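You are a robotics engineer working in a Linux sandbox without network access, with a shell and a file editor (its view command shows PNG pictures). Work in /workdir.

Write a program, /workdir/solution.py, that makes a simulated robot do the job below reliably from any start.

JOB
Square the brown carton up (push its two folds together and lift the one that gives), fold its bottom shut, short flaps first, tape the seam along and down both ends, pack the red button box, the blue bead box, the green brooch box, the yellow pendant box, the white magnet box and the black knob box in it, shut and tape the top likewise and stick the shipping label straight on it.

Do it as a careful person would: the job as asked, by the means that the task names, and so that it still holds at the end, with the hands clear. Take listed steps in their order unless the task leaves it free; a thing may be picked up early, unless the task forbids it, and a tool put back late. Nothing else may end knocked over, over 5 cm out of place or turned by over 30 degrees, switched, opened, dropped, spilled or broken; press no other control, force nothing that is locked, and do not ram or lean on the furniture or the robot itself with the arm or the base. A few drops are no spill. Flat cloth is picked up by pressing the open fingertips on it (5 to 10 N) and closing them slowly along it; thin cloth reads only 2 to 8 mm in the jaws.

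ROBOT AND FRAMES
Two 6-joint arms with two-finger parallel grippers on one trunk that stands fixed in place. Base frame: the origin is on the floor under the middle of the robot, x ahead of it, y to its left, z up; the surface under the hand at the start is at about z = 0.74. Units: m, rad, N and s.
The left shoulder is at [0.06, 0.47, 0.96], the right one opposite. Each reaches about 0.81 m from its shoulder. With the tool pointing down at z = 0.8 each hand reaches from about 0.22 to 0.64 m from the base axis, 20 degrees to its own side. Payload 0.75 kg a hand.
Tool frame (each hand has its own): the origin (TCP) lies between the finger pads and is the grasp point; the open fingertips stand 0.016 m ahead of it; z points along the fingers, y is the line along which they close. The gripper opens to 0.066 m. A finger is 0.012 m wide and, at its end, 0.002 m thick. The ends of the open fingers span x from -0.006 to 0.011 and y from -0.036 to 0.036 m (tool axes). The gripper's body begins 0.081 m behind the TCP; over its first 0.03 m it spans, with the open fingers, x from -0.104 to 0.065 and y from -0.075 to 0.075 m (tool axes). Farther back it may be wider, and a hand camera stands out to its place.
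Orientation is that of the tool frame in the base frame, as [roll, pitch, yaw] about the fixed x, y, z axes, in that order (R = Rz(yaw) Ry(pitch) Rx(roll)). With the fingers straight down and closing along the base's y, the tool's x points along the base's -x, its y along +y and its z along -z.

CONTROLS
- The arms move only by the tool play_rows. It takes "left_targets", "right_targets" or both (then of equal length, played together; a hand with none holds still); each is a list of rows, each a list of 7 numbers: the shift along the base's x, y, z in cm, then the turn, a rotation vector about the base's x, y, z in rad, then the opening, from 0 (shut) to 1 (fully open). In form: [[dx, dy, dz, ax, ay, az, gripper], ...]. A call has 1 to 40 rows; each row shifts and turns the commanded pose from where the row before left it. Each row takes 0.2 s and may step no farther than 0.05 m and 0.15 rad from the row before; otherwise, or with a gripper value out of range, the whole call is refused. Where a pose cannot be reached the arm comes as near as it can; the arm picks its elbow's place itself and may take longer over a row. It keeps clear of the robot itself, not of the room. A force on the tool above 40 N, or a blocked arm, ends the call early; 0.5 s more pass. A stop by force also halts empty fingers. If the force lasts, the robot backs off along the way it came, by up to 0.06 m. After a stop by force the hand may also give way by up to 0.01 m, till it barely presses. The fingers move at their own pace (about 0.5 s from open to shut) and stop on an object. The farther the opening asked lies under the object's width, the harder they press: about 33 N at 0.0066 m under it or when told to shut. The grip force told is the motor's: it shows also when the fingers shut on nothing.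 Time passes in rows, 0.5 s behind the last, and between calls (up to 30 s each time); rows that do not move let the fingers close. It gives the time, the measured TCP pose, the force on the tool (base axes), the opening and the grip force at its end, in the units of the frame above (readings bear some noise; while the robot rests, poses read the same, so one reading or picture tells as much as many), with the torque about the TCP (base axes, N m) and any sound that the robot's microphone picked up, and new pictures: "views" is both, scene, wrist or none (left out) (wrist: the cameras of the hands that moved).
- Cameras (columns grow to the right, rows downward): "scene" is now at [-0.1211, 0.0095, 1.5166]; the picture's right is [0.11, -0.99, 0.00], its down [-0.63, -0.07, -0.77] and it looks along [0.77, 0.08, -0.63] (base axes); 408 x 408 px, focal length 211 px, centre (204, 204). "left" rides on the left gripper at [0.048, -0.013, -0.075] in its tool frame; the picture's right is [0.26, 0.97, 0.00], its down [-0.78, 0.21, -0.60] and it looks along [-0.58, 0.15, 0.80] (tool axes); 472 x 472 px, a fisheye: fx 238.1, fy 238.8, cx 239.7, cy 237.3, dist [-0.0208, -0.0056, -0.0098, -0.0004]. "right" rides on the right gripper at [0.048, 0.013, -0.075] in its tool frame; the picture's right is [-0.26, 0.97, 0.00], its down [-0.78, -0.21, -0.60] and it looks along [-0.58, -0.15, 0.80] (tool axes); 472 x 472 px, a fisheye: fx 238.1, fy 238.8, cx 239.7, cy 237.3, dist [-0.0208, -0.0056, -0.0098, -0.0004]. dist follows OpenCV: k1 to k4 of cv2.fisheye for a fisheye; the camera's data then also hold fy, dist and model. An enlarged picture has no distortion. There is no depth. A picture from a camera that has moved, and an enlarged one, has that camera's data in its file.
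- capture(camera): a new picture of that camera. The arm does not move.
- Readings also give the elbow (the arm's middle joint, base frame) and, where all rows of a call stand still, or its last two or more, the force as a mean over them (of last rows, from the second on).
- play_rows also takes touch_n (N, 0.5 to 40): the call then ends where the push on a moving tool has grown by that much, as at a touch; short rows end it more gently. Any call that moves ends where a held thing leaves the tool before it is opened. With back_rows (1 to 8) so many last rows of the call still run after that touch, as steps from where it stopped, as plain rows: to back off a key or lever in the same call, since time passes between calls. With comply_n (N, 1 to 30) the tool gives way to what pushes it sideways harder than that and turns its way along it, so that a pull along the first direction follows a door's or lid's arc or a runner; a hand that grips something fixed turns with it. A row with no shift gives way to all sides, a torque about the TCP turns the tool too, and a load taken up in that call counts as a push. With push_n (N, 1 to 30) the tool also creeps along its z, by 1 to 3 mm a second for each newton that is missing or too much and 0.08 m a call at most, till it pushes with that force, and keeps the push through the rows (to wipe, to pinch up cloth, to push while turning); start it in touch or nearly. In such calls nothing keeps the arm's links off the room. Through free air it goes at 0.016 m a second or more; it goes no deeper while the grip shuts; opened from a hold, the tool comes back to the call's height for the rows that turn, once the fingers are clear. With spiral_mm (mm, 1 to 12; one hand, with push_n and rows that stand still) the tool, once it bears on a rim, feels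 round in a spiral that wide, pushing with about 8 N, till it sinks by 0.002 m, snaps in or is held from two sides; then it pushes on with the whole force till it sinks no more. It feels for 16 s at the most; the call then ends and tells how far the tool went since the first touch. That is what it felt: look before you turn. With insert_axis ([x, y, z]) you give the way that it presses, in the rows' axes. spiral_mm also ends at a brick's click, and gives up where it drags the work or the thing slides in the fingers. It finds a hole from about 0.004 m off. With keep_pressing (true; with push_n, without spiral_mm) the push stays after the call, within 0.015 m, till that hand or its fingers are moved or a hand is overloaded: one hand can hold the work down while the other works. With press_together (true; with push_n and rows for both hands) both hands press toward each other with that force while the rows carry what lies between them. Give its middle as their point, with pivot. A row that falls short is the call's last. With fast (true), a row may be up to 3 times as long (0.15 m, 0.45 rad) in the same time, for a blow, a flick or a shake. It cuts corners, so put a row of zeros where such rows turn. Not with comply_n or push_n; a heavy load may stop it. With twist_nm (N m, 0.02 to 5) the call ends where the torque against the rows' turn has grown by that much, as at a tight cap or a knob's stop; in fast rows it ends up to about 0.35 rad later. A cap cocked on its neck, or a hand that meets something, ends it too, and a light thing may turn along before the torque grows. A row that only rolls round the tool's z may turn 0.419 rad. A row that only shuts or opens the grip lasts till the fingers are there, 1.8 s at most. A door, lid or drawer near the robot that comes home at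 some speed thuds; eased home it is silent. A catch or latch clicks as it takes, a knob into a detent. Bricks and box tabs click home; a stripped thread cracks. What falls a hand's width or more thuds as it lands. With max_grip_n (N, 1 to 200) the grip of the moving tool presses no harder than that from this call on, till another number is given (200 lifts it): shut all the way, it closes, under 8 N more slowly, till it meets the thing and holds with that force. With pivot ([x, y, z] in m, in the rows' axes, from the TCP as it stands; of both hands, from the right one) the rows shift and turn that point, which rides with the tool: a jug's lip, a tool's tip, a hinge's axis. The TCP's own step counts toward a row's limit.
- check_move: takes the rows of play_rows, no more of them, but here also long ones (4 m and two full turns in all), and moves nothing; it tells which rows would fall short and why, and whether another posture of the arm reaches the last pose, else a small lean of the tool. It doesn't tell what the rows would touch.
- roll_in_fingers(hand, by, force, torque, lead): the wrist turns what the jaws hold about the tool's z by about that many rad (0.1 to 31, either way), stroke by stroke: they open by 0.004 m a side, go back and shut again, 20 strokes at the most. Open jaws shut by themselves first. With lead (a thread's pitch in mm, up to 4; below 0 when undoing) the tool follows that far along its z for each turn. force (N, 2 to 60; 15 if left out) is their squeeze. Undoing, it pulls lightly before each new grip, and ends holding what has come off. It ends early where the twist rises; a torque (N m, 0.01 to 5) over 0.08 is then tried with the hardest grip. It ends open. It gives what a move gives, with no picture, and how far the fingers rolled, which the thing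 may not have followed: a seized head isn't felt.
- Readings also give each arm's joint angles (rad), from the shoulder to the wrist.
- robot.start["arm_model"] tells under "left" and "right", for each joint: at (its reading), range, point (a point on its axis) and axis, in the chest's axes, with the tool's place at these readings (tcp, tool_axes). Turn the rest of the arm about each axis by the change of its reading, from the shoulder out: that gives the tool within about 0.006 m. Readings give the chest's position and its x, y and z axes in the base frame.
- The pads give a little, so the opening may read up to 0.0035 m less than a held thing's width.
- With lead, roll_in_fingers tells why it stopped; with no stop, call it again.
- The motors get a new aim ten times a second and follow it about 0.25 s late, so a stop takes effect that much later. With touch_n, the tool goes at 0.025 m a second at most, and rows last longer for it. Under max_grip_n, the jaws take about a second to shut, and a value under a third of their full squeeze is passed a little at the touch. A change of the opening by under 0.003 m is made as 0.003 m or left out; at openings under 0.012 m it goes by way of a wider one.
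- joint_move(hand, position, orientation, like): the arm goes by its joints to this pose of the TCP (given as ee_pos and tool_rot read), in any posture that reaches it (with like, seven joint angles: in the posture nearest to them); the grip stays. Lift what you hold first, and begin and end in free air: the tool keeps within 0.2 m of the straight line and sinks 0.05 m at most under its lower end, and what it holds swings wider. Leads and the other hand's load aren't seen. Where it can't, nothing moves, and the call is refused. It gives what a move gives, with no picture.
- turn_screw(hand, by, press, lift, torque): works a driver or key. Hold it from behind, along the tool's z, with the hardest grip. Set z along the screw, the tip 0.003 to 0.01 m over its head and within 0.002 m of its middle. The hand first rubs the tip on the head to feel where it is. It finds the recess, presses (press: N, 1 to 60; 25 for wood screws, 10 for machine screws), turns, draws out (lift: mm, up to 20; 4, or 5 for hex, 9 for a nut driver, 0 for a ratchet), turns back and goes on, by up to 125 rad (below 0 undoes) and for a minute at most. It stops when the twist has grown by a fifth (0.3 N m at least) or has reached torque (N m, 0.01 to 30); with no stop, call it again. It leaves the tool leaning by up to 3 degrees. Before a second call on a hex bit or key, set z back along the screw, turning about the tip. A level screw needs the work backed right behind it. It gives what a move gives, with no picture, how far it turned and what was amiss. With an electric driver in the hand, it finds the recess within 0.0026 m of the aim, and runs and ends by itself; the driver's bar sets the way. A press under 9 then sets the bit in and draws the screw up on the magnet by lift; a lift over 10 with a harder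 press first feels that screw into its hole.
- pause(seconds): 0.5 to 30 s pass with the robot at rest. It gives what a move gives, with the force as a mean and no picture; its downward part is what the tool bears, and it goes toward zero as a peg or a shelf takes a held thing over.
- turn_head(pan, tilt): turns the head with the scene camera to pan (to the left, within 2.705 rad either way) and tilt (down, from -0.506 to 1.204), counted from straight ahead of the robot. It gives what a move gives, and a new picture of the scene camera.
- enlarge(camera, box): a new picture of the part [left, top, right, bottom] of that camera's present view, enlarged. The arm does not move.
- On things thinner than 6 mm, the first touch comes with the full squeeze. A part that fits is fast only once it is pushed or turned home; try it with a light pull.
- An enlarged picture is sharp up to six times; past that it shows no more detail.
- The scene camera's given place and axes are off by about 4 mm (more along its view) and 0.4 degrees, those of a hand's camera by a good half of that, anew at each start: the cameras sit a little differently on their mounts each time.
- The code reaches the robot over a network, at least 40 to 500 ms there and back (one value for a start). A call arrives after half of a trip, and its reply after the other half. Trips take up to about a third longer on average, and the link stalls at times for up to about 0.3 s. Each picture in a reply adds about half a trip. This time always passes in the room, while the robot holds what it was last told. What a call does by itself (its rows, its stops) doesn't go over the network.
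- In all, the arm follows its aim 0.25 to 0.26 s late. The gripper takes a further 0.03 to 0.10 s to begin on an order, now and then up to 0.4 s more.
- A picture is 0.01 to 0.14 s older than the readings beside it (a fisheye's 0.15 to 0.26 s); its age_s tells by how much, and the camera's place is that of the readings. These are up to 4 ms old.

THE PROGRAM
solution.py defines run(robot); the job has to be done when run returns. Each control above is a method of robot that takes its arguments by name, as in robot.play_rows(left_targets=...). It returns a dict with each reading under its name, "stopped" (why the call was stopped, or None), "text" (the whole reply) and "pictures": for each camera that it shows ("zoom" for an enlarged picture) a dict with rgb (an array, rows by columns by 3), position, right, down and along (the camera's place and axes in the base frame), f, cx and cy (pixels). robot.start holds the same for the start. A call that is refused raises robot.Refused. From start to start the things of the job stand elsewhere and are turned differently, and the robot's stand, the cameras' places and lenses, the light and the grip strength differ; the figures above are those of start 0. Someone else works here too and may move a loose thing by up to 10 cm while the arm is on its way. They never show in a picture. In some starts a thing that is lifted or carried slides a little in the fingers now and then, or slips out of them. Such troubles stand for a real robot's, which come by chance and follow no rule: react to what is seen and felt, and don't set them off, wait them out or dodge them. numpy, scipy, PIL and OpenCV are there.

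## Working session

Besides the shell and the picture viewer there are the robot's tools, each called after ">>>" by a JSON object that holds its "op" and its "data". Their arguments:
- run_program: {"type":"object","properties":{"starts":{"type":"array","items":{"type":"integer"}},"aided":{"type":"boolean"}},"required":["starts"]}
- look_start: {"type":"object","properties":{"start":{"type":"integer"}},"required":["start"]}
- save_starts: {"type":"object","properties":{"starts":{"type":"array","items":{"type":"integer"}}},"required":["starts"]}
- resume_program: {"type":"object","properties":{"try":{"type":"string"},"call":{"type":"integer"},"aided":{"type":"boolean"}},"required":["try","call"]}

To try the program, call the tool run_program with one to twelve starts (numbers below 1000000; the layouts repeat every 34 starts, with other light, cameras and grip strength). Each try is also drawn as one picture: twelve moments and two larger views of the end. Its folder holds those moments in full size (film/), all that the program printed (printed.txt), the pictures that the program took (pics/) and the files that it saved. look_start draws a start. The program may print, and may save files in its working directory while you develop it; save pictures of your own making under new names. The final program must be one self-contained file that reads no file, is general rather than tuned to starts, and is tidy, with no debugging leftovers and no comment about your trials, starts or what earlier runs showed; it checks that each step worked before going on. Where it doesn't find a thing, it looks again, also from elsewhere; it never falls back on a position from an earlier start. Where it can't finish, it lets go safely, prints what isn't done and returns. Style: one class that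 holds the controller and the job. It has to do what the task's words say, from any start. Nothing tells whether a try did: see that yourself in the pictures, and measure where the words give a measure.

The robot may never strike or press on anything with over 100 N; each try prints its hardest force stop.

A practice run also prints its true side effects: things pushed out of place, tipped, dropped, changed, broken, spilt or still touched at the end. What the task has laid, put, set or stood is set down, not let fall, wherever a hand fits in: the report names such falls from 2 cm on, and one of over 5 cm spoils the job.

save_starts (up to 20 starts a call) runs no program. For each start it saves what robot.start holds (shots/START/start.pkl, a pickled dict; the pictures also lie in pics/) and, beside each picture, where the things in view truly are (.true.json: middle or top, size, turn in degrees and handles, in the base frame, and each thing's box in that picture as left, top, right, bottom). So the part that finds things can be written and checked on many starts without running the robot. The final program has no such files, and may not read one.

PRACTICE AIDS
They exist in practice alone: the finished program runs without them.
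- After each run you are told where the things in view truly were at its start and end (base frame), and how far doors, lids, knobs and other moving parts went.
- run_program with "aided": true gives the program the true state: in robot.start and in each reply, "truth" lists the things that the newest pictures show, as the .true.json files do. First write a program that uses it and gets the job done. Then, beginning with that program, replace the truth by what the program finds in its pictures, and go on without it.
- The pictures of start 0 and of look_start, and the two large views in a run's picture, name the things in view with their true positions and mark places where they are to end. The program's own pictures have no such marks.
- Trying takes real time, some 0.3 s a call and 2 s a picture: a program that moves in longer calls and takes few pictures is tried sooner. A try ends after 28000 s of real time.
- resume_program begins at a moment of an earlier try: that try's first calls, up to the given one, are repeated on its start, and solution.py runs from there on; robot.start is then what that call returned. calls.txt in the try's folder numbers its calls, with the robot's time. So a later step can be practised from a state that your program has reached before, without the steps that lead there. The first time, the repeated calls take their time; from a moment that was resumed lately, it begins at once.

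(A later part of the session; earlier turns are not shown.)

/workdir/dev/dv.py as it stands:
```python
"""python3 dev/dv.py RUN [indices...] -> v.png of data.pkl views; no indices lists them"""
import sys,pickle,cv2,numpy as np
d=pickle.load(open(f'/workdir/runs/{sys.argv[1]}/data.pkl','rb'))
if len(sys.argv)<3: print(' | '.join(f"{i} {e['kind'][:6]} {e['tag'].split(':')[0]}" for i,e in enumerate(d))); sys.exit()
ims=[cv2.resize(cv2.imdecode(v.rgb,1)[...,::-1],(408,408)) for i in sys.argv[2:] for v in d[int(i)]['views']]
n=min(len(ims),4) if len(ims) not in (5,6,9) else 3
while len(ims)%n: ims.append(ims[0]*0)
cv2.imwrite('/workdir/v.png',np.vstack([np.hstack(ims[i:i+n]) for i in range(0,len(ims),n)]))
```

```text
truly, at the end (base frame, m): brown carton middle [0.285, 0.196, 0.891], turned -27.0 degrees; red button box middle [0.393, 0.475, 0.769], turned -82.0 degrees; blue bead box middle [0.402, 0.381, 0.769], turned -89.0 degrees; green brooch box middle [0.483, 0.483, 0.769], turned -84.0 degrees; yellow pendant box middle [0.491, 0.389, 0.769], turned -82.0 degrees; white magnet box middle [0.572, 0.491, 0.769], turned -89.0 degrees; black knob box middle [0.581, 0.398, 0.769], turned -84.0 degrees; shipping label middle [0.493, -0.32, 0.827], turned -87.0 degrees; brown carton back bottom flap middle [0.382, 0.283, 0.991], turned to 19.4 degrees (shut 90.0, open 0.0); brown carton back wall middle [0.364, 0.325, 0.918], turned to 90.1 degrees (shut 90.0, open 0.0); brown carton left bottom flap middle [0.283, 0.27, 0.978], turned to 81.5 degrees (shut 90.0, open 0.0); brown carton right bottom flap middle [0.395, 0.214, 0.919], turned to 81.5 degrees (shut 90.0, open 0.0); brown carton front bottom flap middle [0.315, 0.176, 0.967], turned to 19.2 degrees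 (shut 90.0, open 0.0); brown carton left wall middle [0.238, 0.304, 0.95], turned to 89.9 degrees (shut 90.0, open 0.0); brown carton right wall middle [0.411, 0.217, 0.859], turned to 89.9 degrees (shut 90.0, open 0.0); brown carton back top flap middle [0.339, 0.356, 0.842], turned to 0.8 degrees (shut 90.0, open 0.0)
truly, parts that move: brown carton back bottom flap turns from 90 (shut) to 0 (open) degrees: 0 at the start, -1.6 to 23.5 on the way, 19.4 at the end; brown carton back wall turns from 90 (shut) to 0 (open) degrees: 178 at the start, 45 to 178 on the way, 90.1 at the end; brown carton back top flap turns from 90 (shut) to 0 (open) degrees: 0 at the start, -1.4 to 0.8 on the way, 0.8 at the end; brown carton front bottom flap turns from 90 (shut) to 0 (open) degrees: 0 at the start, -1.4 to 54.2 on the way, 19.2 at the end; brown carton left bottom flap turns from 90 (shut) to 0 (open) degrees: 0 at the start, 0 to 106.3 on the way, 81.5 at the end; brown carton left wall turns from 90 (shut) to 0 (open) degrees: 2 at the start, 2 to 135 on the way, 89.9 at the end; brown carton front top flap turns from 90 (shut) to 0 (open) degrees: 0 at the start, -0.6 to 0.1 on the way, -0.6 at the end; brown carton left top flap turns from 90 (shut) to 0 (open) degrees: 0 at the start, 0 to 0 on the way, 0 at the end
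t287 STOP shut_end:1430/push_both stopped in row 11 (left hand): the force on the tool passed its limit at 40 N (the readings are from after the stop); the commanded pose is now the me
t287 RETRY stopped in row 11 (left hand): the force on the tool passed its limit at 40 N (the reading ['shut_end:1430', 'push_both:880']
t344 FAILED 5 RuntimeError('the carton cannot be found') ['seek_carton:2105', 'seek_carton:1115'] inv [335 247] phi151 th90 f[19 82 19 82] tilt[18 22 86] age0

start 137: the program ran to its end; ended at 832 s after 448 calls; force stops 1, the hardest at 42 N; side effects: carton front top is still touched; button box does not stay where it was left; bead box does not stay where it was left; picture: runs/091_start137/film.png
truly, at the start (base frame, m): brown carton middle [0.449, 0.072, 0.742], turned -122.0 degrees; red button box middle [0.468, 0.457, 0.769], turned -177.0 degrees; brown carton inside top [0.414, 0.095, 0.818], turned -122.0 degrees; blue bead box middle [0.374, 0.457, 0.769], turned 176.0 degrees; green brooch box middle [0.468, 0.367, 0.769], turned -179.0 degrees; yellow pendant box middle [0.374, 0.367, 0.769], turned -177.0 degrees; white magnet box middle [0.467, 0.277, 0.769], turned 176.0 degrees; black knob box middle [0.373, 0.277, 0.769], turned -179.0 degrees; shipping label middle [0.445, -0.469, 0.827], turned -86.0 degrees; brown carton back bottom flap middle [0.297, -0.01, 0.751], turned to 0.0 degrees (shut 90.0, open 0.0); brown carton back wall middle [0.371, -0.055, 0.751], turned to 178.0 degrees (shut 90.0, open 0.0); brown carton front bottom flap middle [0.376, 0.118, 0.742], turned to 0.0 degrees (shut 90.0, open 0.0); brown carton left bottom flap middle [0.395, 0.141, 0.748], turned to 0.0 degrees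 (shut 90.0, open 0.0); brown carton left wall middle [0.465, 0.098, 0.748], turned to 2.0 degrees (shut 90.0, open 0.0); order board middle [0.421, 0.367, 0.746], turned 180.0 degrees; brown carton back top flap middle [0.444, -0.1, 0.751], turned to 0.0 degrees (shut 90.0, open 0.0)
truly, at the end (base frame, m): brown carton middle [0.378, 0.36, 0.934], turned -24.0 degrees; blue bead box middle [0.404, 0.318, 0.837], turned 156.0 degrees; white magnet box middle [0.375, 0.295, 0.801], turned 156.0 degrees; shipping label middle [0.445, -0.469, 0.827], turned -86.0 degrees; brown carton front top flap middle [0.374, 0.294, 0.988], turned to -7.9 degrees (shut 90.0, open 0.0); brown carton left top flap middle [0.274, 0.306, 0.938], turned to 74.6 degrees (shut 90.0, open 0.0); brown carton right top flap middle [0.392, 0.256, 0.884], turned to 77.1 degrees (shut 90.0, open 0.0); brown carton front bottom flap middle [0.362, 0.381, 0.878], turned to 89.9 degrees (shut 90.0, open 0.0); brown carton back top flap middle [0.294, 0.222, 0.881], turned to 11.1 degrees (shut 90.0, open 0.0); brown carton left wall middle [0.247, 0.363, 0.92], turned to 89.7 degrees (shut 90.0, open 0.0); brown carton right wall middle [0.428, 0.284, 0.838], turned to 89.7 degrees (shut 90.0, open 0.0); brown carton right bottom flap middle [0.399, 0.334, 0.826], turned to 89.7 degrees (shut 90.0, open 0.0); brown carton back wall middle [0.297, 0.288, 0.825], turned to 90.3 degrees (shut 90.0, open 0.0); red tape gun middle [0.439, -0.321, 0.781], turned 4.0 degrees; order board middle [0.421, 0.367, 0.746], turned 180.0 degrees; tape board middle [0.445, -0.397, 0.746], turned -86.0 degrees
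truly, parts that move: brown carton back bottom flap turns from 90 (shut) to 0 (open) degrees: 0 at the start, -1.7 to 90.3 on the way, 90 at the end; brown carton back wall turns from 90 (shut) to 0 (open) degrees: 178 at the start, 45 to 178 on the way, 90.3 at the end; brown carton front bottom flap turns from 90 (shut) to 0 (open) degrees: 0 at the start, -0.2 to 90.3 on the way, 89.9 at the end; brown carton left bottom flap turns from 90 (shut) to 0 (open) degrees: 0 at the start, 0 to 105.6 on the way, 89.7 at the end; brown carton left wall turns from 90 (shut) to 0 (open) degrees: 2 at the start, 2 to 135 on the way, 89.7 at the end; brown carton back top flap turns from 90 (shut) to 0 (open) degrees: 0 at the start, -71.6 to 50.9 on the way, 11.1 at the end; brown carton right bottom flap turns from 90 (shut) to 0 (open) degrees: -0 at the start, -0 to 108.8 on the way, 89.7 at the end; brown carton left top flap turns from 90 (shut) to 0 (open) degrees: 0 at the start, 0 to 105.8 on the way, 74.6 at the end
t229 RETRY the far flap does not stay over the short flaps ['fold_flaps:1374']
t785 RETRY the carton is not as expected ['shut_end:1428', 'approach_carton:1122']
t809 STOP shut_end:1430/push_both stopped in row 8 (right hand): the force on the tool passed its limit at 42 N (the readings are from after the stop); the commanded pose is now the me
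t809 RETRY stopped in row 8 (right hand): the force on the tool passed its limit at 42 N (the reading ['shut_end:1430', 'push_both:880']
t832 FAILED 18 RuntimeError('the carton cannot be found') ['seek_carton:2105', 'seek_carton:1115'] upr [334 290] phi144 th90 f[11 75 -8 77] tilt[  8  63 162] age0

start 139: the program ran to its end; ended at 460 s after 185 calls; force stops 1, the hardest at 40 N; side effects: none; picture: runs/091_start139/film.png
truly, at the start (base frame, m): brown carton middle [0.422, 0.026, 0.742], turned -87.0 degrees; red button box middle [0.349, 0.339, 0.769], turned -90.0 degrees; brown carton inside top [0.38, 0.024, 0.818], turned -87.0 degrees; blue bead box middle [0.344, 0.245, 0.769], turned -97.0 degrees; green brooch box middle [0.439, 0.334, 0.769], turned -92.0 degrees; yellow pendant box middle [0.434, 0.24, 0.769], turned -90.0 degrees; white magnet box middle [0.529, 0.33, 0.769], turned -97.0 degrees; black knob box middle [0.524, 0.236, 0.769], turned -92.0 degrees; shipping label middle [0.436, -0.449, 0.827], turned -91.0 degrees; brown carton back bottom flap middle [0.343, -0.128, 0.751], turned to 0.0 degrees (shut 90.0, open 0.0); brown carton front bottom flap middle [0.336, 0.022, 0.742], turned to 0.0 degrees (shut 90.0, open 0.0); brown carton left bottom flap middle [0.338, 0.052, 0.748], turned to 0.0 degrees (shut 90.0, open 0.0); brown carton back wall middle [0.429, -0.124, 0.751], turned to 178.0 degrees (shut 90.0, open 0.0); brown carton left wall middle [0.42, 0.056, 0.748], turned to 2.0 degrees (shut 90.0, open 0.0); brown carton back top flap middle [0.515, -0.12, 0.751], turned to 0.0 degrees (shut 90.0, open 0.0); brown carton front top flap middle [0.508, 0.03, 0.742], turned to 0.0 degrees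 (shut 90.0, open 0.0)
truly, at the end (base frame, m): brown carton middle [0.483, -0.011, 0.864], turned 12.0 degrees; red button box middle [0.349, 0.339, 0.769], turned -90.0 degrees; brown carton inside top [0.467, 0.064, 0.906], turned 12.0 degrees; blue bead box middle [0.344, 0.245, 0.769], turned -97.0 degrees; green brooch box middle [0.439, 0.334, 0.769], turned -92.0 degrees; yellow pendant box middle [0.434, 0.24, 0.769], turned -90.0 degrees; white magnet box middle [0.529, 0.33, 0.769], turned -97.0 degrees; black knob box middle [0.524, 0.236, 0.769], turned -92.0 degrees; shipping label middle [0.436, -0.449, 0.827], turned -91.0 degrees; brown carton back bottom flap middle [0.452, 0.14, 0.95], turned to -0.8 degrees (shut 90.0, open 0.0); brown carton back wall middle [0.452, 0.14, 0.864], turned to 90.1 degrees (shut 90.0, open 0.0); red tape gun middle [0.441, -0.302, 0.781], turned -1.0 degrees; brown carton left bottom flap middle [0.399, 0.051, 0.916], turned to 78.3 degrees (shut 90.0, open 0.0); brown carton front bottom flap middle [0.481, -0.002, 0.949], turned to 13.5 degrees (shut 90.0, open 0.0); order board middle [0.437, 0.287, 0.746], turned -93.0 degrees; brown carton right bottom flap middle [0.535, 0.079, 0.916], turned to 77.9 degrees (shut 90.0, open 0.0)
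truly, parts that move: brown carton back bottom flap turns from 90 (shut) to 0 (open) degrees: 0 at the start, -8.3 to 24.3 on the way, -0.8 at the end; brown carton front bottom flap turns from 90 (shut) to 0 (open) degrees: 0 at the start, 0 to 49.9 on the way, 13.5 at the end; brown carton left bottom flap turns from 90 (shut) to 0 (open) degrees: 0 at the start, 0 to 108.8 on the way, 78.3 at the end; brown carton back wall turns from 90 (shut) to 0 (open) degrees: 178 at the start, 45 to 178 on the way, 90.1 at the end; brown carton left wall turns from 90 (shut) to 0 (open) degrees: 2 at the start, 2 to 135 on the way, 89.9 at the end; brown carton back top flap turns from 90 (shut) to 0 (open) degrees: 0 at the start, -0.7 to 2.7 on the way, 2.7 at the end; brown carton front top flap turns from 90 (shut) to 0 (open) degrees: 0 at the start, -0.6 to 1 on the way, -0.6 at the end; brown carton left top flap turns from 90 (shut) to 0 (open) degrees: 0 at the start, 0 to 1.3 on the way, 1.2 at the end
t327 RETRY the carton is not as expected ['shut_end:1427', 'shift_carton:1417']
t372 STOP shut_end:1430/push_both stopped in row 13 (left hand): the force on the tool passed its limit at 40 N (the readings are from after the stop); the commanded pose is now the me
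t372 RETRY stopped in row 13 (left hand): the force on the tool passed its limit at 40 N (the reading ['shut_end:1430', 'push_both:880']
t389 RETRY the carton does not go to its place ['shut_end:1427', 'shift_carton:1418']
t424 RETRY the carton does not go to its place ['shut_end:1427', 'shift_carton:1418']
t460 FAILED 5 RuntimeError('the carton does not go to its place') ['shut_end:1427', 'shift_carton:1418'] inv [467  65] phi192 th90 f[14 78 -1 78] tilt[1 1 1] age36

start 141: the program ran to its end; ended at 1426 s after 682 calls; force stops 0; side effects: none; picture: runs/091_start141/film.png
truly, at the start (base frame, m): brown carton middle [0.427, 0.058, 0.742], turned -77.0 degrees; red button box middle [0.347, 0.351, 0.769], turned -88.0 degrees; brown carton inside top [0.386, 0.048, 0.818], turned -77.0 degrees; blue bead box middle [0.345, 0.257, 0.769], turned -95.0 degrees; green brooch box middle [0.437, 0.349, 0.769], turned -90.0 degrees; yellow pendant box middle [0.435, 0.255, 0.769], turned -88.0 degrees; white magnet box middle [0.527, 0.347, 0.769], turned -95.0 degrees; black knob box middle [0.525, 0.253, 0.769], turned -90.0 degrees; shipping label middle [0.428, -0.473, 0.827], turned -89.0 degrees; brown carton back bottom flap middle [0.378, -0.108, 0.751], turned to 0.0 degrees (shut 90.0, open 0.0); brown carton back wall middle [0.462, -0.088, 0.751], turned to 178.0 degrees (shut 90.0, open 0.0); brown carton front bottom flap middle [0.343, 0.038, 0.742], turned to 0.0 degrees (shut 90.0, open 0.0); brown carton left bottom flap middle [0.34, 0.068, 0.748], turned to 0.0 degrees (shut 90.0, open 0.0); brown carton left wall middle [0.42, 0.088, 0.748], turned to 2.0 degrees (shut 90.0, open 0.0); brown carton back top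 flap middle [0.546, -0.067, 0.751], turned to 0.0 degrees (shut 90.0, open 0.0); order board middle [0.436, 0.302, 0.746], turned -91.0 degrees
truly, at the end (base frame, m): brown carton middle [0.457, 0.056, 0.79], turned -30.0 degrees; black knob box middle [0.402, -0.042, 0.76], turned -119.0 degrees; shipping label middle [0.407, -0.029, 0.84], turned -118.0 degrees; red tape gun middle [0.435, -0.327, 0.781], turned 2.0 degrees; brown carton back top flap middle [0.405, -0.047, 0.838], turned to 90.3 degrees (shut 90.0, open 0.0); order board middle [0.436, 0.302, 0.746], turned -91.0 degrees; brown carton back wall middle [0.386, -0.08, 0.79], turned to 92.4 degrees (shut 90.0, open 0.0); brown carton right top flap middle [0.481, -0.047, 0.834], turned to 89.9 degrees (shut 90.0, open 0.0); tape board middle [0.432, -0.401, 0.746], turned -89.0 degrees; brown carton right wall middle [0.514, -0.065, 0.79], turned to 87.6 degrees (shut 90.0, open 0.0); brown carton left top flap middle [0.363, 0.024, 0.834], turned to 89.9 degrees (shut 90.0, open 0.0); brown carton front top flap middle [0.438, 0.023, 0.838], turned to 90.2 degrees (shut 90.0, open 0.0); label feeder middle [0.454, -0.473, 0.789], turned -89.0 degrees; brown carton left wall middle [0.329, 0.041, 0.79], turned to 87.6 degrees (shut 90.0, open 0.0); orange t-shirt middle [0.659, 0.521, 0.775], its own corners (two of the hem, then the upper outer ends) [[0.579, 0.526, 0.742], [0.656, 0.545, 0.741], [0.676, 0.421, 0.741], [0.599, 0.593, 0.743]], the middle of its top edge [0.752, 0.469, 0.742], 18% lying open; carton leaflet middle [0.709, 0.073, 0.873], turned -89.0 degrees
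truly, parts that move: brown carton back bottom flap turns from 90 (shut) to 0 (open) degrees: 0 at the start, -1.7 to 90.3 on the way, 90 at the end; brown carton back wall turns from 90 (shut) to 0 (open) degrees: 178 at the start, 45 to 178 on the way, 92.4 at the end; brown carton front bottom flap turns from 90 (shut) to 0 (open) degrees: 0 at the start, 0 to 90.3 on the way, 90 at the end; brown carton left bottom flap turns from 90 (shut) to 0 (open) degrees: 0 at the start, 0 to 113.1 on the way, 89.7 at the end; brown carton left wall turns from 90 (shut) to 0 (open) degrees: 2 at the start, 2 to 135 on the way, 87.6 at the end; brown carton back top flap turns from 90 (shut) to 0 (open) degrees: 0 at the start, -66.9 to 90.3 on the way, 90.3 at the end; brown carton left top flap turns from 90 (shut) to 0 (open) degrees: 0 at the start, -0.1 to 106.1 on the way, 89.9 at the end; brown carton front top flap turns from 90 (shut) to 0 (open) degrees: 0 at the start, -67.8 to 90.3 on the way, 90.2 at the end
t387 RETRY the far flap does not stay over the short flaps ['fold_flaps:1374']
t506 RETRY the far flap does not stay over the short flaps ['fold_flaps:1374']
t618 RETRY the far flap does not stay over the short flaps ['fold_flaps:1374']
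t1424 END upr [421 -12] phi150 th92 f[90 90 90 90] tilt[0 1 1] age0 real 2754

start 143: the program ran to its end; ended at 1529 s after 731 calls; force stops 0; side effects: none; picture: runs/091_start143/film.png
truly, at the start (base frame, m): brown carton middle [0.381, 0.035, 0.742], turned -79.0 degrees; red button box middle [0.33, 0.325, 0.769], turned -87.0 degrees; brown carton inside top [0.34, 0.027, 0.818], turned -79.0 degrees; blue bead box middle [0.33, 0.231, 0.769], turned -94.0 degrees; green brooch box middle [0.42, 0.325, 0.769], turned -89.0 degrees; yellow pendant box middle [0.42, 0.231, 0.769], turned -87.0 degrees; white magnet box middle [0.51, 0.325, 0.769], turned -94.0 degrees; black knob box middle [0.51, 0.231, 0.769], turned -89.0 degrees; shipping label middle [0.449, -0.467, 0.827], turned -92.0 degrees; brown carton back bottom flap middle [0.325, -0.128, 0.751], turned to 0.0 degrees (shut 90.0, open 0.0); brown carton back wall middle [0.41, -0.112, 0.751], turned to 178.0 degrees (shut 90.0, open 0.0); brown carton front bottom flap middle [0.297, 0.019, 0.742], turned to 0.0 degrees (shut 90.0, open 0.0); brown carton left bottom flap middle [0.295, 0.049, 0.748], turned to 0.0 degrees (shut 90.0, open 0.0); brown carton left wall middle [0.376, 0.065, 0.748], turned to 2.0 degrees (shut 90.0, open 0.0); brown carton back top flap middle [0.495, -0.095, 0.751], turned to 0.0 degrees (shut 90.0, open 0.0); brown carton front top flap middle [0.466, 0.052, 0.742], turned to 0.0 degrees (shut 90.0, open 0.0)
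truly, at the end (base frame, m): brown carton middle [0.451, 0.062, 0.79], turned -30.0 degrees; black knob box middle [0.399, -0.038, 0.76], turned -119.0 degrees; shipping label middle [0.404, -0.025, 0.84], turned -120.0 degrees; brown carton back top flap middle [0.399, -0.041, 0.838], turned to 90.3 degrees (shut 90.0, open 0.0); order board middle [0.42, 0.28, 0.746], turned -91.0 degrees; red tape gun middle [0.481, -0.324, 0.781], turned -4.0 degrees; brown carton back wall middle [0.38, -0.074, 0.79], turned to 92.5 degrees (shut 90.0, open 0.0); brown carton right top flap middle [0.474, -0.042, 0.834], turned to 90.0 degrees (shut 90.0, open 0.0); tape board middle [0.457, -0.396, 0.746], turned -92.0 degrees; brown carton left top flap middle [0.356, 0.029, 0.834], turned to 90.0 degrees (shut 90.0, open 0.0); brown carton right wall middle [0.508, -0.06, 0.79], turned to 87.5 degrees (shut 90.0, open 0.0); brown carton front top flap middle [0.432, 0.029, 0.838], turned to 90.2 degrees (shut 90.0, open 0.0); label feeder middle [0.475, -0.468, 0.789], turned -92.0 degrees; brown carton left wall middle [0.323, 0.047, 0.79], turned to 87.5 degrees (shut 90.0, open 0.0); orange t-shirt middle [0.659, 0.521, 0.775], its own corners (two of the hem, then the upper outer ends) [[0.579, 0.526, 0.742], [0.656, 0.545, 0.741], [0.676, 0.421, 0.741], [0.599, 0.593, 0.743]], the middle of its top edge [0.752, 0.469, 0.742], 18% lying open
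truly, parts that move: brown carton back bottom flap turns from 90 (shut) to 0 (open) degrees: 0 at the start, -1.7 to 90.3 on the way, 90 at the end; brown carton back wall turns from 90 (shut) to 0 (open) degrees: 178 at the start, 45 to 178 on the way, 92.5 at the end; brown carton front bottom flap turns from 90 (shut) to 0 (open) degrees: 0 at the start, 0 to 90.3 on the way, 90 at the end; brown carton left bottom flap turns from 90 (shut) to 0 (open) degrees: 0 at the start, 0 to 110.3 on the way, 89.7 at the end; brown carton left wall turns from 90 (shut) to 0 (open) degrees: 2 at the start, 2 to 135 on the way, 87.5 at the end; brown carton back top flap turns from 90 (shut) to 0 (open) degrees: 0 at the start, -70.2 to 90.3 on the way, 90.3 at the end; brown carton front top flap turns from 90 (shut) to 0 (open) degrees: 0 at the start, -69.4 to 90.3 on the way, 90.2 at the end; brown carton left top flap turns from 90 (shut) to 0 (open) degrees: 0 at the start, 0 to 105.5 on the way, 90 at the end
t276 RETRY the far flap does not stay over the short flaps ['fold_flaps:1374']
t396 RETRY the far flap does not stay over the short flaps ['fold_flaps:1374']
t483 RETRY the left hand missed the flap ['fold_flaps:1341', 'pinch_card:1282']
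t747 RETRY the tape does not cover the seam and both ends ['lay_tape:1644']
t1527 END upr [415  -6] phi150 th92 f[90 90 90 90] tilt[1 1 1] age0 real 2969

start 145: the program ran to its end; ended at 481 s after 224 calls; force stops 2, the hardest at 40 N; side effects: none; picture: runs/091_start145/film.png
truly, at the start (base frame, m): brown carton middle [0.385, 0.045, 0.742], turned -77.0 degrees; red button box middle [0.345, 0.347, 0.769], turned -87.0 degrees; brown carton inside top [0.344, 0.035, 0.818], turned -77.0 degrees; blue bead box middle [0.345, 0.253, 0.769], turned -94.0 degrees; green brooch box middle [0.435, 0.347, 0.769], turned -89.0 degrees; yellow pendant box middle [0.435, 0.253, 0.769], turned -87.0 degrees; white magnet box middle [0.525, 0.347, 0.769], turned -94.0 degrees; black knob box middle [0.525, 0.253, 0.769], turned -89.0 degrees; shipping label middle [0.431, -0.476, 0.827], turned -89.0 degrees; brown carton back bottom flap middle [0.333, -0.12, 0.751], turned to 0.0 degrees (shut 90.0, open 0.0); brown carton back wall middle [0.417, -0.102, 0.751], turned to 178.0 degrees (shut 90.0, open 0.0); order board middle [0.435, 0.3, 0.746], turned -90.0 degrees; brown carton front bottom flap middle [0.301, 0.026, 0.742], turned to 0.0 degrees (shut 90.0, open 0.0); brown carton left bottom flap middle [0.298, 0.056, 0.748], turned to 0.0 degrees (shut 90.0, open 0.0); brown carton left wall middle [0.378, 0.074, 0.748], turned to 2.0 degrees (shut 90.0, open 0.0); brown carton back top flap middle [0.502, -0.083, 0.751], turned to 0.0 degrees (shut 90.0, open 0.0)
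truly, at the end (base frame, m): brown carton middle [0.472, -0.017, 0.864], turned -2.0 degrees; red button box middle [0.345, 0.347, 0.769], turned -87.0 degrees; brown carton inside top [0.475, 0.06, 0.906], turned -2.0 degrees; blue bead box middle [0.345, 0.253, 0.769], turned -94.0 degrees; green brooch box middle [0.435, 0.347, 0.769], turned -89.0 degrees; yellow pendant box middle [0.435, 0.253, 0.769], turned -87.0 degrees; white magnet box middle [0.525, 0.347, 0.769], turned -94.0 degrees; black knob box middle [0.525, 0.253, 0.769], turned -89.0 degrees; shipping label middle [0.431, -0.476, 0.827], turned -89.0 degrees; brown carton back bottom flap middle [0.479, 0.132, 0.95], turned to 6.5 degrees (shut 90.0, open 0.0); brown carton back wall middle [0.479, 0.137, 0.864], turned to 90.6 degrees (shut 90.0, open 0.0); brown carton left bottom flap middle [0.406, 0.062, 0.914], turned to 80.6 degrees (shut 90.0, open 0.0); red tape gun middle [0.431, -0.329, 0.781], turned 1.0 degrees; brown carton front bottom flap middle [0.472, -0.007, 0.949], turned to 14.2 degrees (shut 90.0, open 0.0); brown carton left wall middle [0.369, 0.064, 0.864], turned to 89.4 degrees (shut 90.0, open 0.0); order board middle [0.435, 0.3, 0.746], turned -90.0 degrees
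truly, parts that move: brown carton back bottom flap turns from 90 (shut) to 0 (open) degrees: 0 at the start, -1.6 to 24.7 on the way, 6.5 at the end; brown carton back wall turns from 90 (shut) to 0 (open) degrees: 178 at the start, 45 to 178 on the way, 90.6 at the end; brown carton front bottom flap turns from 90 (shut) to 0 (open) degrees: 0 at the start, -0.4 to 51 on the way, 14.2 at the end; brown carton left bottom flap turns from 90 (shut) to 0 (open) degrees: 0 at the start, 0 to 107.8 on the way, 80.6 at the end; brown carton left wall turns from 90 (shut) to 0 (open) degrees: 2 at the start, 2 to 135 on the way, 89.4 at the end; brown carton back top flap turns from 90 (shut) to 0 (open) degrees: 0 at the start, -1 to 1.4 on the way, 1.4 at the end; brown carton left top flap turns from 90 (shut) to 0 (open) degrees: 0 at the start, 0 to 0 on the way, 0 at the end; brown carton front top flap turns from 90 (shut) to 0 (open) degrees: 0 at the start, -0.8 to 1.2 on the way, 1.1 at the end
t339 STOP shut_end:1430/push_both stopped in row 11 (right hand): the force on the tool passed its limit at 40 N (the readings are from after the stop); the commanded pose is now the m
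t339 RETRY stopped in row 11 (right hand): the force on the tool passed its limit at 40 N (the readin ['shut_end:1430', 'push_both:880']
t394 STOP shut_end:1430/push_both stopped in row 10 (right hand): the force on the tool passed its limit at 40 N (the readings are from after the stop); the commanded pose is now the m
t394 RETRY stopped in row 10 (right hand): the force on the tool passed its limit at 40 N (the readin ['shut_end:1430', 'push_both:880']
t410 RETRY the carton does not go to its place ['shut_end:1427', 'shift_carton:1418']
t447 RETRY the carton does not go to its place ['shut_end:1427', 'shift_carton:1418']
t481 FAILED 5 RuntimeError('the carton does not go to its place') ['shut_end:1427', 'shift_carton:1418'] inv [476  60] phi178 th89 f[14 81  6 76] tilt[0 1 1] age34

start 148: the program ran to its end; ended at 339 s after 157 calls; force stops 1, the hardest at 40 N; side effects: carton left top is still touched; carton back bottom is still touched; carton front top is still touched; picture: runs/091_start148/film.png
truly, at the start (base frame, m): red button box middle [0.466, 0.54, 0.769], turned 180.0 degrees; brown carton inside top [0.423, 0.1, 0.818], turned -90.0 degrees; blue bead box middle [0.373, 0.546, 0.769], turned 172.0 degrees; green brooch box middle [0.461, 0.45, 0.769], turned 178.0 degrees; yellow pendant box middle [0.367, 0.456, 0.769], turned 180.0 degrees; white magnet box middle [0.455, 0.36, 0.769], turned 172.0 degrees; black knob box middle [0.362, 0.366, 0.769], turned 178.0 degrees; shipping label middle [0.5, -0.407, 0.827], turned -90.0 degrees; label feeder middle [0.526, -0.407, 0.789], turned -90.0 degrees; order board middle [0.414, 0.453, 0.746], turned 177.0 degrees; tape board middle [0.505, -0.335, 0.746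], turned -90.0 degrees; red tape gun middle [0.504, -0.26, 0.781], turned 0.0 degrees; brown carton left bottom flap middle [0.383, 0.13, 0.748], turned to 0.0 degrees (shut 90.0, open 0.0); brown carton left wall middle [0.465, 0.13, 0.748], turned to 2.0 degrees (shut 90.0, open 0.0); brown carton front bottom flap middle [0.379, 0.1, 0.742], turned to 0.0 degrees (shut 90.0, open 0.0)
truly, at the end (base frame, m): brown carton middle [0.284, 0.207, 0.89], turned -24.0 degrees; red button box middle [0.466, 0.54, 0.769], turned 179.0 degrees; blue bead box middle [0.373, 0.546, 0.769], turned 172.0 degrees; green brooch box middle [0.461, 0.45, 0.769], turned 177.0 degrees; yellow pendant box middle [0.367, 0.456, 0.769], turned 179.0 degrees; white magnet box middle [0.455, 0.36, 0.769], turned 172.0 degrees; black knob box middle [0.36, 0.367, 0.769], turned 178.0 degrees; shipping label middle [0.5, -0.407, 0.827], turned -90.0 degrees; brown carton back bottom flap middle [0.373, 0.289, 0.995], turned to 25.6 degrees (shut 90.0, open 0.0); brown carton back wall middle [0.36, 0.336, 0.926], turned to 89.7 degrees (shut 90.0, open 0.0); brown carton left bottom flap middle [0.278, 0.278, 0.979], turned to 84.2 degrees (shut 90.0, open 0.0); brown carton right bottom flap middle [0.392, 0.226, 0.922], turned to 82.8 degrees (shut 90.0, open 0.0); brown carton front bottom flap middle [0.313, 0.184, 0.966], turned to 20.2 degrees (shut 90.0, open 0.0); brown carton left wall middle [0.234, 0.311, 0.953], turned to 90.3 degrees (shut 90.0, open 0.0); brown carton right wall middle [0.411, 0.232, 0.863], turned to 90.3 degrees (shut 90.0, open 0.0); brown carton back top flap middle [0.336, 0.369, 0.85], turned to 3.5 degrees (shut 90.0, open 0.0)
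truly, parts that move: brown carton left bottom flap turns from 90 (shut) to 0 (open) degrees: 0 at the start, 0 to 101.8 on the way, 84.2 at the end; brown carton left wall turns from 90 (shut) to 0 (open) degrees: 2 at the start, 2 to 135 on the way, 90.3 at the end; brown carton front bottom flap turns from 90 (shut) to 0 (open) degrees: 0 at the start, -1.5 to 53.1 on the way, 20.2 at the end; brown carton back bottom flap turns from 90 (shut) to 0 (open) degrees: 0 at the start, -9.7 to 27.8 on the way, 25.6 at the end; brown carton right bottom flap turns from 90 (shut) to 0 (open) degrees: -0 at the start, -0 to 104.5 on the way, 82.8 at the end; brown carton right wall turns from 90 (shut) to 0 (open) degrees: 2 at the start, 2 to 92.5 on the way, 90.3 at the end; brown carton back wall turns from 90 (shut) to 0 (open) degrees: 178 at the start, 45 to 178 on the way, 89.7 at the end; brown carton right top flap turns from 90 (shut) to 0 (open) degrees: -0 at the start, -0 to -0 on the way, -0 at the end
t287 STOP shut_end:1430/push_both stopped in row 13 (left hand): the force on the tool passed its limit at 40 N (the readings are from after the stop); the commanded pose is now the me
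t287 RETRY stopped in row 13 (left hand): the force on the tool passed its limit at 40 N (the reading ['shut_end:1430', 'push_both:880']
t338 FAILED 5 RuntimeError('the carton cannot be found') ['seek_carton:2105', 'seek_carton:1115'] inv [332 256] phi153 th90 f[20 84 26 83] tilt[17 23 89] age0

start 152: the program ran to its end; ended at 1089 s after 599 calls; force stops 1, the hardest at 40 N; side effects: none; picture: runs/091_start152/film.png
truly, at the start (base frame, m): brown carton middle [0.428, 0.103, 0.742], turned -81.0 degrees; red button box middle [0.384, 0.389, 0.769], turned -85.0 degrees; brown carton inside top [0.386, 0.096, 0.818], turned -81.0 degrees; blue bead box middle [0.387, 0.295, 0.769], turned -92.0 degrees; green brooch box middle [0.473, 0.392, 0.769], turned -87.0 degrees; yellow pendant box middle [0.477, 0.298, 0.769], turned -85.0 degrees; white magnet box middle [0.563, 0.396, 0.769], turned -92.0 degrees; black knob box middle [0.567, 0.302, 0.769], turned -87.0 degrees; shipping label middle [0.477, -0.406, 0.827], turned -88.0 degrees; brown carton back bottom flap middle [0.366, -0.059, 0.751], turned to 0.0 degrees (shut 90.0, open 0.0); brown carton back wall middle [0.451, -0.045, 0.751], turned to 178.0 degrees (shut 90.0, open 0.0); brown carton front bottom flap middle [0.342, 0.089, 0.742], turned to 0.0 degrees (shut 90.0, open 0.0); brown carton left bottom flap middle [0.341, 0.119, 0.748], turned to 0.0 degrees (shut 90.0, open 0.0); brown carton left wall middle [0.423, 0.132, 0.748], turned to 2.0 degrees (shut 90.0, open 0.0); order board middle [0.475, 0.345, 0.746], turned -88.0 degrees; brown carton back top flap middle [0.536, -0.032, 0.751], turned to 0.0 degrees (shut 90.0, open 0.0)
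truly, at the end (base frame, m): brown carton middle [0.424, 0.325, 0.822], turned -83.0 degrees; red button box middle [0.35, 0.395, 0.779], turned 7.0 degrees; blue bead box middle [0.365, 0.269, 0.781], turned -83.0 degrees; green brooch box middle [0.36, 0.322, 0.777], turned -83.0 degrees; yellow pendant box middle [0.3, 0.388, 0.767], turned -173.0 degrees; white magnet box middle [0.314, 0.263, 0.77], turned -173.0 degrees; black knob box middle [0.31, 0.315, 0.765], turned -173.0 degrees; shipping label middle [0.477, -0.406, 0.827], turned -88.0 degrees; brown carton front top flap middle [0.406, 0.325, 0.907], turned to -3.1 degrees (shut 90.0, open 0.0); brown carton right top flap middle [0.344, 0.24, 0.872], turned to 52.7 degrees (shut 90.0, open 0.0); brown carton left top flap middle [0.326, 0.391, 0.868], turned to 54.2 degrees (shut 90.0, open 0.0); brown carton back top flap middle [0.259, 0.307, 0.872], turned to 4.3 degrees (shut 90.0, open 0.0); brown carton right wall middle [0.362, 0.21, 0.807], turned to 89.9 degrees (shut 90.0, open 0.0); brown carton back wall middle [0.276, 0.307, 0.787], turned to 90.1 degrees (shut 90.0, open 0.0); brown carton front bottom flap middle [0.398, 0.321, 0.767], turned to 90.2 degrees (shut 90.0, open 0.0); brown carton right bottom flap middle [0.368, 0.248, 0.763], turned to 89.9 degrees (shut 90.0, open 0.0)
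truly, parts that move: brown carton back bottom flap turns from 90 (shut) to 0 (open) degrees: 0 at the start, -1.7 to 90.3 on the way, 90 at the end; brown carton back wall turns from 90 (shut) to 0 (open) degrees: 178 at the start, 45 to 178 on the way, 90.1 at the end; brown carton front bottom flap turns from 90 (shut) to 0 (open) degrees: 0 at the start, -1.5 to 90.3 on the way, 90.2 at the end; brown carton left bottom flap turns from 90 (shut) to 0 (open) degrees: 0 at the start, 0 to 113.2 on the way, 89.7 at the end; brown carton left wall turns from 90 (shut) to 0 (open) degrees: 2 at the start, 2 to 135 on the way, 89.9 at the end; brown carton back top flap turns from 90 (shut) to 0 (open) degrees: 0 at the start, -72.2 to 53.4 on the way, 4.3 at the end; brown carton left top flap turns from 90 (shut) to 0 (open) degrees: 0 at the start, 0 to 103.8 on the way, 54.2 at the end; brown carton front top flap turns from 90 (shut) to 0 (open) degrees: 0 at the start, -69.6 to 30.4 on the way, -3.1 at the end
t230 RETRY the far flap does not stay over the short flaps ['fold_flaps:1374']
t339 RETRY the far flap does not stay over the short flaps ['fold_flaps:1374']
t447 RETRY the far flap does not stay over the short flaps ['fold_flaps:1374']
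t990 STOP shut_end:1430/push_both stopped in row 9 (right hand): the force on the tool passed its limit at 40 N (the readings are from after the stop); the commanded pose is now the me
t990 RETRY stopped in row 9 (right hand): the force on the tool passed its limit at 40 N (the reading ['shut_end:1430', 'push_both:880']
t1017 RETRY the carton is not as expected ['shut_end:1427', 'shift_carton:1410']
t1049 RETRY the carton is not as expected ['shut_end:1427', 'shift_carton:1410']
t1074 RETRY the carton is not as expected ['shut_end:1427', 'shift_carton:1410']
t1089 FAILED 18 RuntimeError('the carton is not as expected') ['shut_end:1427', 'shift_carton:1410', 'approach_carton:1122', 'find_carton:2102'] upr [289 306] phi115 th90 f[ 6 62 -3 61] tilt[53 28 96] age14

start 153: the program ran to its end; ended at 1083 s after 562 calls; force stops 1, the hardest at 40 N; side effects: none; picture: runs/091_start153/film.png
truly, at the start (base frame, m): brown carton middle [0.385, 0.132, 0.742], turned -87.0 degrees; red button box middle [0.359, 0.423, 0.769], turned -87.0 degrees; brown carton inside top [0.343, 0.13, 0.818], turned -87.0 degrees; blue bead box middle [0.359, 0.329, 0.769], turned -94.0 degrees; green brooch box middle [0.449, 0.423, 0.769], turned -89.0 degrees; yellow pendant box middle [0.449, 0.329, 0.769], turned -87.0 degrees; white magnet box middle [0.539, 0.423, 0.769], turned -94.0 degrees; black knob box middle [0.539, 0.329, 0.769], turned -89.0 degrees; shipping label middle [0.427, -0.361, 0.827], turned -91.0 degrees; brown carton back bottom flap middle [0.305, -0.022, 0.751], turned to 0.0 degrees (shut 90.0, open 0.0); brown carton front bottom flap middle [0.299, 0.128, 0.742], turned to 0.0 degrees (shut 90.0, open 0.0); brown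 carton left bottom flap middle [0.301, 0.158, 0.748], turned to 0.0 degrees (shut 90.0, open 0.0); brown carton back wall middle [0.392, -0.018, 0.751], turned to 178.0 degrees (shut 90.0, open 0.0); brown carton left wall middle [0.383, 0.162, 0.748], turned to 2.0 degrees (shut 90.0, open 0.0); brown carton back top flap middle [0.478, -0.014, 0.751], turned to 0.0 degrees (shut 90.0, open 0.0); brown carton front top flap middle [0.471, 0.136, 0.742], turned to 0.0 degrees (shut 90.0, open 0.0)
truly, at the end (base frame, m): brown carton middle [0.305, 0.428, 0.802], turned -6.0 degrees; shipping label middle [0.427, -0.361, 0.827], turned -91.0 degrees; brown carton right top flap middle [0.357, 0.344, 0.862], turned to 82.8 degrees (shut 90.0, open 0.0); brown carton back top flap middle [0.277, 0.286, 0.883], turned to 17.5 degrees (shut 90.0, open 0.0); brown carton front top flap middle [0.29, 0.429, 0.887], turned to -1.2 degrees (shut 90.0, open 0.0); brown carton back wall middle [0.291, 0.275, 0.799], turned to 90.7 degrees (shut 90.0, open 0.0); brown carton left top flap middle [0.221, 0.359, 0.839], turned to 78.7 degrees (shut 90.0, open 0.0); red tape gun middle [0.435, -0.215, 0.781], turned -1.0 degrees; label feeder middle [0.453, -0.362, 0.789], turned -91.0 degrees; tape board middle [0.433, -0.29, 0.746], turned -91.0 degrees; brown carton front bottom flap middle [0.31, 0.39, 0.754], turned to 89.9 degrees (shut 90.0, open 0.0); order board middle [0.449, 0.376, 0.746], turned -90.0 degrees
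truly, parts that move: brown carton back bottom flap turns from 90 (shut) to 0 (open) degrees: 0 at the start, -1.6 to 90.3 on the way, 89.9 at the end; brown carton front bottom flap turns from 90 (shut) to 0 (open) degrees: 0 at the start, -0.8 to 90.3 on the way, 89.9 at the end; brown carton left bottom flap turns from 90 (shut) to 0 (open) degrees: 0 at the start, 0 to 110.5 on the way, 89.7 at the end; brown carton back wall turns from 90 (shut) to 0 (open) degrees: 178 at the start, 45 to 178 on the way, 90.7 at the end; brown carton left wall turns from 90 (shut) to 0 (open) degrees: 2 at the start, 2 to 135 on the way, 89.3 at the end; brown carton back top flap turns from 90 (shut) to 0 (open) degrees: 0 at the start, -68.4 to 53.6 on the way, 17.5 at the end; brown carton front top flap turns from 90 (shut) to 0 (open) degrees: 0 at the start, -66.3 to 37.9 on the way, -1.2 at the end; brown carton left top flap turns from 90 (shut) to 0 (open) degrees: 0 at the start, 0 to 109.6 on the way, 78.7 at the end
t241 RETRY the far flap does not stay over the short flaps ['fold_flaps:1374']
t360 RETRY the far flap does not stay over the short flaps ['fold_flaps:1374']
t826 RETRY the far flap does not stay over the short flaps ['fold_flaps:1374']
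t962 STOP shut_end:1430/push_both stopped in row 9 (right hand): the force on the tool passed its limit at 40 N (the readings are from after the stop); the commanded pose is now the me
t962 RETRY stopped in row 9 (right hand): the force on the tool passed its limit at 40 N (the reading ['shut_end:1430', 'push_both:880']
t993 RETRY the carton is not as expected ['shut_end:1427', 'shift_carton:1410']
t1032 RETRY the carton is not as expected ['shut_end:1427', 'shift_carton:1417']
t1068 RETRY the carton is not as expected ['shut_end:1427', 'shift_carton:1417']
t1083 FAILED 18 RuntimeError('the carton is not as expected') ['shut_end:1427', 'shift_carton:1417', 'find_carton:2102', 'find_carton:1094'] upr [292 352] phi176 th91 f[18 79 -1 86] tilt[13  2 11] age14

start 155: the program ran to its end; ended at 378 s after 190 calls; force stops 1, the hardest at 40 N; side effects: none; picture: runs/091_start155/film.png
truly, at the start (base frame, m): brown carton middle [0.439, 0.149, 0.742], turned -77.0 degrees; red button box middle [0.351, 0.43, 0.769], turned -81.0 degrees; brown carton inside top [0.398, 0.14, 0.818], turned -77.0 degrees; blue bead box middle [0.361, 0.337, 0.769], turned -88.0 degrees; green brooch box middle [0.44, 0.441, 0.769], turned -83.0 degrees; yellow pendant box middle [0.451, 0.347, 0.769], turned -81.0 degrees; white magnet box middle [0.53, 0.451, 0.769], turned -88.0 degrees; black knob box middle [0.54, 0.357, 0.769], turned -83.0 degrees; shipping label middle [0.428, -0.343, 0.827], turned -91.0 degrees; brown carton front bottom flap middle [0.355, 0.13, 0.742], turned to 0.0 degrees (shut 90.0, open 0.0); brown carton left bottom flap middle [0.352, 0.16, 0.748], turned to 0.0 degrees (shut 90.0, open 0.0); brown carton back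 bottom flap middle [0.388, -0.016, 0.751], turned to 0.0 degrees (shut 90.0, open 0.0); brown carton left wall middle [0.432, 0.179, 0.748], turned to 2.0 degrees (shut 90.0, open 0.0); brown carton back wall middle [0.472, 0.003, 0.751], turned to 178.0 degrees (shut 90.0, open 0.0); order board middle [0.446, 0.394, 0.746], turned -84.0 degrees; brown carton left top flap middle [0.512, 0.197, 0.748], turned to 0.0 degrees (shut 90.0, open 0.0)
truly, at the end (base frame, m): brown carton middle [0.468, 0.007, 0.864], turned -24.0 degrees; red button box middle [0.351, 0.431, 0.769], turned -81.0 degrees; brown carton inside top [0.499, 0.077, 0.906], turned -24.0 degrees; blue bead box middle [0.361, 0.337, 0.769], turned -88.0 degrees; green brooch box middle [0.44, 0.441, 0.769], turned -83.0 degrees; yellow pendant box middle [0.451, 0.347, 0.769], turned -81.0 degrees; white magnet box middle [0.53, 0.451, 0.769], turned -88.0 degrees; black knob box middle [0.54, 0.357, 0.769], turned -83.0 degrees; shipping label middle [0.428, -0.343, 0.827], turned -91.0 degrees; brown carton left bottom flap middle [0.436, 0.105, 0.914], turned to 81.4 degrees (shut 90.0, open 0.0); brown carton back bottom flap middle [0.531, 0.148, 0.95], turned to -1.1 degrees (shut 90.0, open 0.0); brown carton left wall middle [0.402, 0.121, 0.864], turned to 89.9 degrees (shut 90.0, open 0.0); brown carton back wall middle [0.531, 0.147, 0.864], turned to 90.1 degrees (shut 90.0, open 0.0); red tape gun middle [0.435, -0.195, 0.781], turned -1.0 degrees; label feeder middle [0.454, -0.343, 0.789], turned -91.0 degrees; tape board middle [0.434, -0.271, 0.746], turned -91.0 degrees
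truly, parts that move: brown carton front bottom flap turns from 90 (shut) to 0 (open) degrees: 0 at the start, 0 to 52.3 on the way, 18.9 at the end; brown carton left bottom flap turns from 90 (shut) to 0 (open) degrees: 0 at the start, 0 to 109 on the way, 81.4 at the end; brown carton back bottom flap turns from 90 (shut) to 0 (open) degrees: 0 at the start, -9 to 25.5 on the way, -1.1 at the end; brown carton left wall turns from 90 (shut) to 0 (open) degrees: 2 at the start, 2 to 135 on the way, 89.9 at the end; brown carton back wall turns from 90 (shut) to 0 (open) degrees: 178 at the start, 45 to 178 on the way, 90.1 at the end; brown carton left top flap turns from 90 (shut) to 0 (open) degrees: 0 at the start, -0.4 to 0 on the way, -0.4 at the end; brown carton front top flap turns from 90 (shut) to 0 (open) degrees: 0 at the start, -1.5 to 1.2 on the way, 1.2 at the end; brown carton right wall turns from 90 (shut) to 0 (open) degrees: 2 at the start, 2 to 92.5 on the way, 89.9 at the end
t277 STOP shut_end:1430/push_both stopped in row 13 (left hand): the force on the tool passed its limit at 40 N (the readings are from after the stop); the commanded pose is now the me
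t277 RETRY stopped in row 13 (left hand): the force on the tool passed its limit at 40 N (the reading ['shut_end:1430', 'push_both:880']
t290 RETRY the carton does not go to its place ['shut_end:1427', 'shift_carton:1418']
t320 RETRY the carton does not go to its place ['shut_end:1427', 'shift_carton:1418']
t348 RETRY the carton does not go to its place ['shut_end:1427', 'shift_carton:1418']
t378 FAILED 5 RuntimeError('the carton does not go to its place') ['shut_end:1427', 'shift_carton:1418'] inv [500  77] phi156 th90 f[19 81 -1 80] tilt[0 1 1] age29
```

```bash
cd /workdir; for r in 136 155 47 110 141; do echo $r; grep -E "fold_flaps:13(5[7-9]|6[0-9])|LOOK fold_f" runs/091_start$r/log.txt | grep -v "move\|grip" | sed 's/  */ /g; s/fold_flaps//' | cut -c1-150 | head -7; done; python3 dev/dv.py 091_start136 | cut -c150-700
```

```text
136
t238 :1357/push r[403 -50 923] e[0 1 7] F[-6 -3 4] w26.3
t241 :1359/push l[327 104 929] e[4 3 8] F[-8 7 18] w2.5
t246 :1362/arrive r[491 -33 979] e[0 2 1] F[-9 -5 -1] w0.0
t247 :1362/arrive r[491 -35 978] e[ 0 -1 0] F[12 7 0] w0.0
t250 :1364/push r[446 -53 946] e[ 30 -18 22] F[ 16 -10 18] w0.0
t252 :1366/push l[306 100 930] e[-10 -1 5] F[-2 2 4] w3.6
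t259 LOOK :1372/find_carton inv [353 36] phi71 th88 f[24 78 41 78] q0.21 off [-34 12] err[2 1] 1 -3 inv tf[26 82 9 85] tilt[1 1 1]
155
t217 :1357/push r[404 -78 923] e[1 2 7] F[-7 -3 4] w26.6
t220 :1359/push l[330 75 931] e[ 4 1 11] F[-7 7 15] w2.7
t225 :1362/arrive r[491 -66 975] e[-1 -2 -3] F[-5 -4 0] w0.0
t226 :1362/arrive r[493 -63 980] e[1 1 1] F[-8 -6 -2] w0.0
t229 :1364/push r[442 -81 937] e[ 25 -18 14] F[16 -8 13] w0.0
t231 :1366/push l[310 74 934] e[-8 0 9] F[-4 7 7] w4.2
t238 LOOK :1372/find_carton inv [352 11] phi70 th88 f[26 80 43 76] q0.22 off [-36 14] err[5 2] 1 -2 inv tf[26 82 9 85] tilt[1 1 1]
47
t309 :1357/push r[411 -92 922] e[-1 0 6] F[-5 -2 5] w26.7
t312 :1359/push l[344 66 931] e[ 4 2 10] F[-7 8 15] w3.0
t318 :1362/arrive r[500 -79 976] e[-2 0 -2] F[-2 -1 1] w0.0
t319 :1362/arrive r[503 -78 979] e[1 1 1] F[-9 -4 -2] w0.0
t322 :1364/push r[452 -95 937] e[ 26 -19 13] F[ 13 -11 14] w0.0
t324 :1366/push l[325 65 933] e[-7 2 7] F[-1 8 7] w5.6
t332 LOOK :1372/find_carton inv [364 4] phi67 th90 f[27 80 42 85] q0.26 off [-36 20] err[-1 3] 1 -2 inv tf[27 80 3 86] tilt[1 1 1]
110
t235 :1357/push r[417 -82 923] e[2 1 7] F[-6 -3 4] w26.7
t238 :1359/push l[345 73 931] e[ 4 1 10] F[-7 7 15] w3.0
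t243 :1362/arrive r[504 -69 977] e[ 0 0 -2] F[-8 -5 0] w0.0
t246 :1364/push r[445 -79 938] e[ 16 -12 14] F[ 9 -6 12] w0.0
t248 :1366/push l[324 69 932] e[-10 -3 7] F[-3 6 5] w3.9
t256 LOOK :1372/find_carton inv [367 -6] phi70 th88 f[23 84 17 74] q0.26 off [-35 1] err[5 1] 1 -1 inv tf[23 84 14 82] tilt[1 1 1]
t346 :1357/push r[415 -83 922] e[1 0 5] F[-6 -2 4] w26.7
141
t365 :1357/push r[406 -86 924] e[2 1 8] F[-6 -3 6] w26.5
t368 :1359/push l[334 69 930] e[ 6 3 10] F[-7 8 15] w2.5
t373 :1362/arrive r[493 -71 975] e[-2 0 -3] F[-4 -2 0] w0.0
t374 :1362/arrive r[497 -69 980] e[2 1 2] F[-9 -5 -1] w0.0
t377 :1364/push r[443 -86 945] e[ 26 -16 21] F[16 -7 17] w0.0
t379 :1366/push l[311 66 932] e[-9 -1 7] F[-2 6 4] w4.2
t387 LOOK :1372/find_carton inv [354 -6] phi75 th88 f[22 80 17 83] q0.17 off [-35 5] err[ 4 -5] 3 -3 inv tf[22 82 10 85] tilt[1 1 1]
ton survey | 9 carton slide_flat | 10 carton slide_flat | 11 carton crack_open | 12 carton crack_open | 13 carton square_up | 14 carton crack_open | 15 carton crack_open | 16 carton square_up | 17 carton stand_up | 18 carton stand_up | 19 carton crease_left_flap | 20 carton fold_flaps | 21 carton shift_carton | 22 carton shift_carton | 23 carton shut_end | 24 fail free_hands | 25 carton attempt
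```

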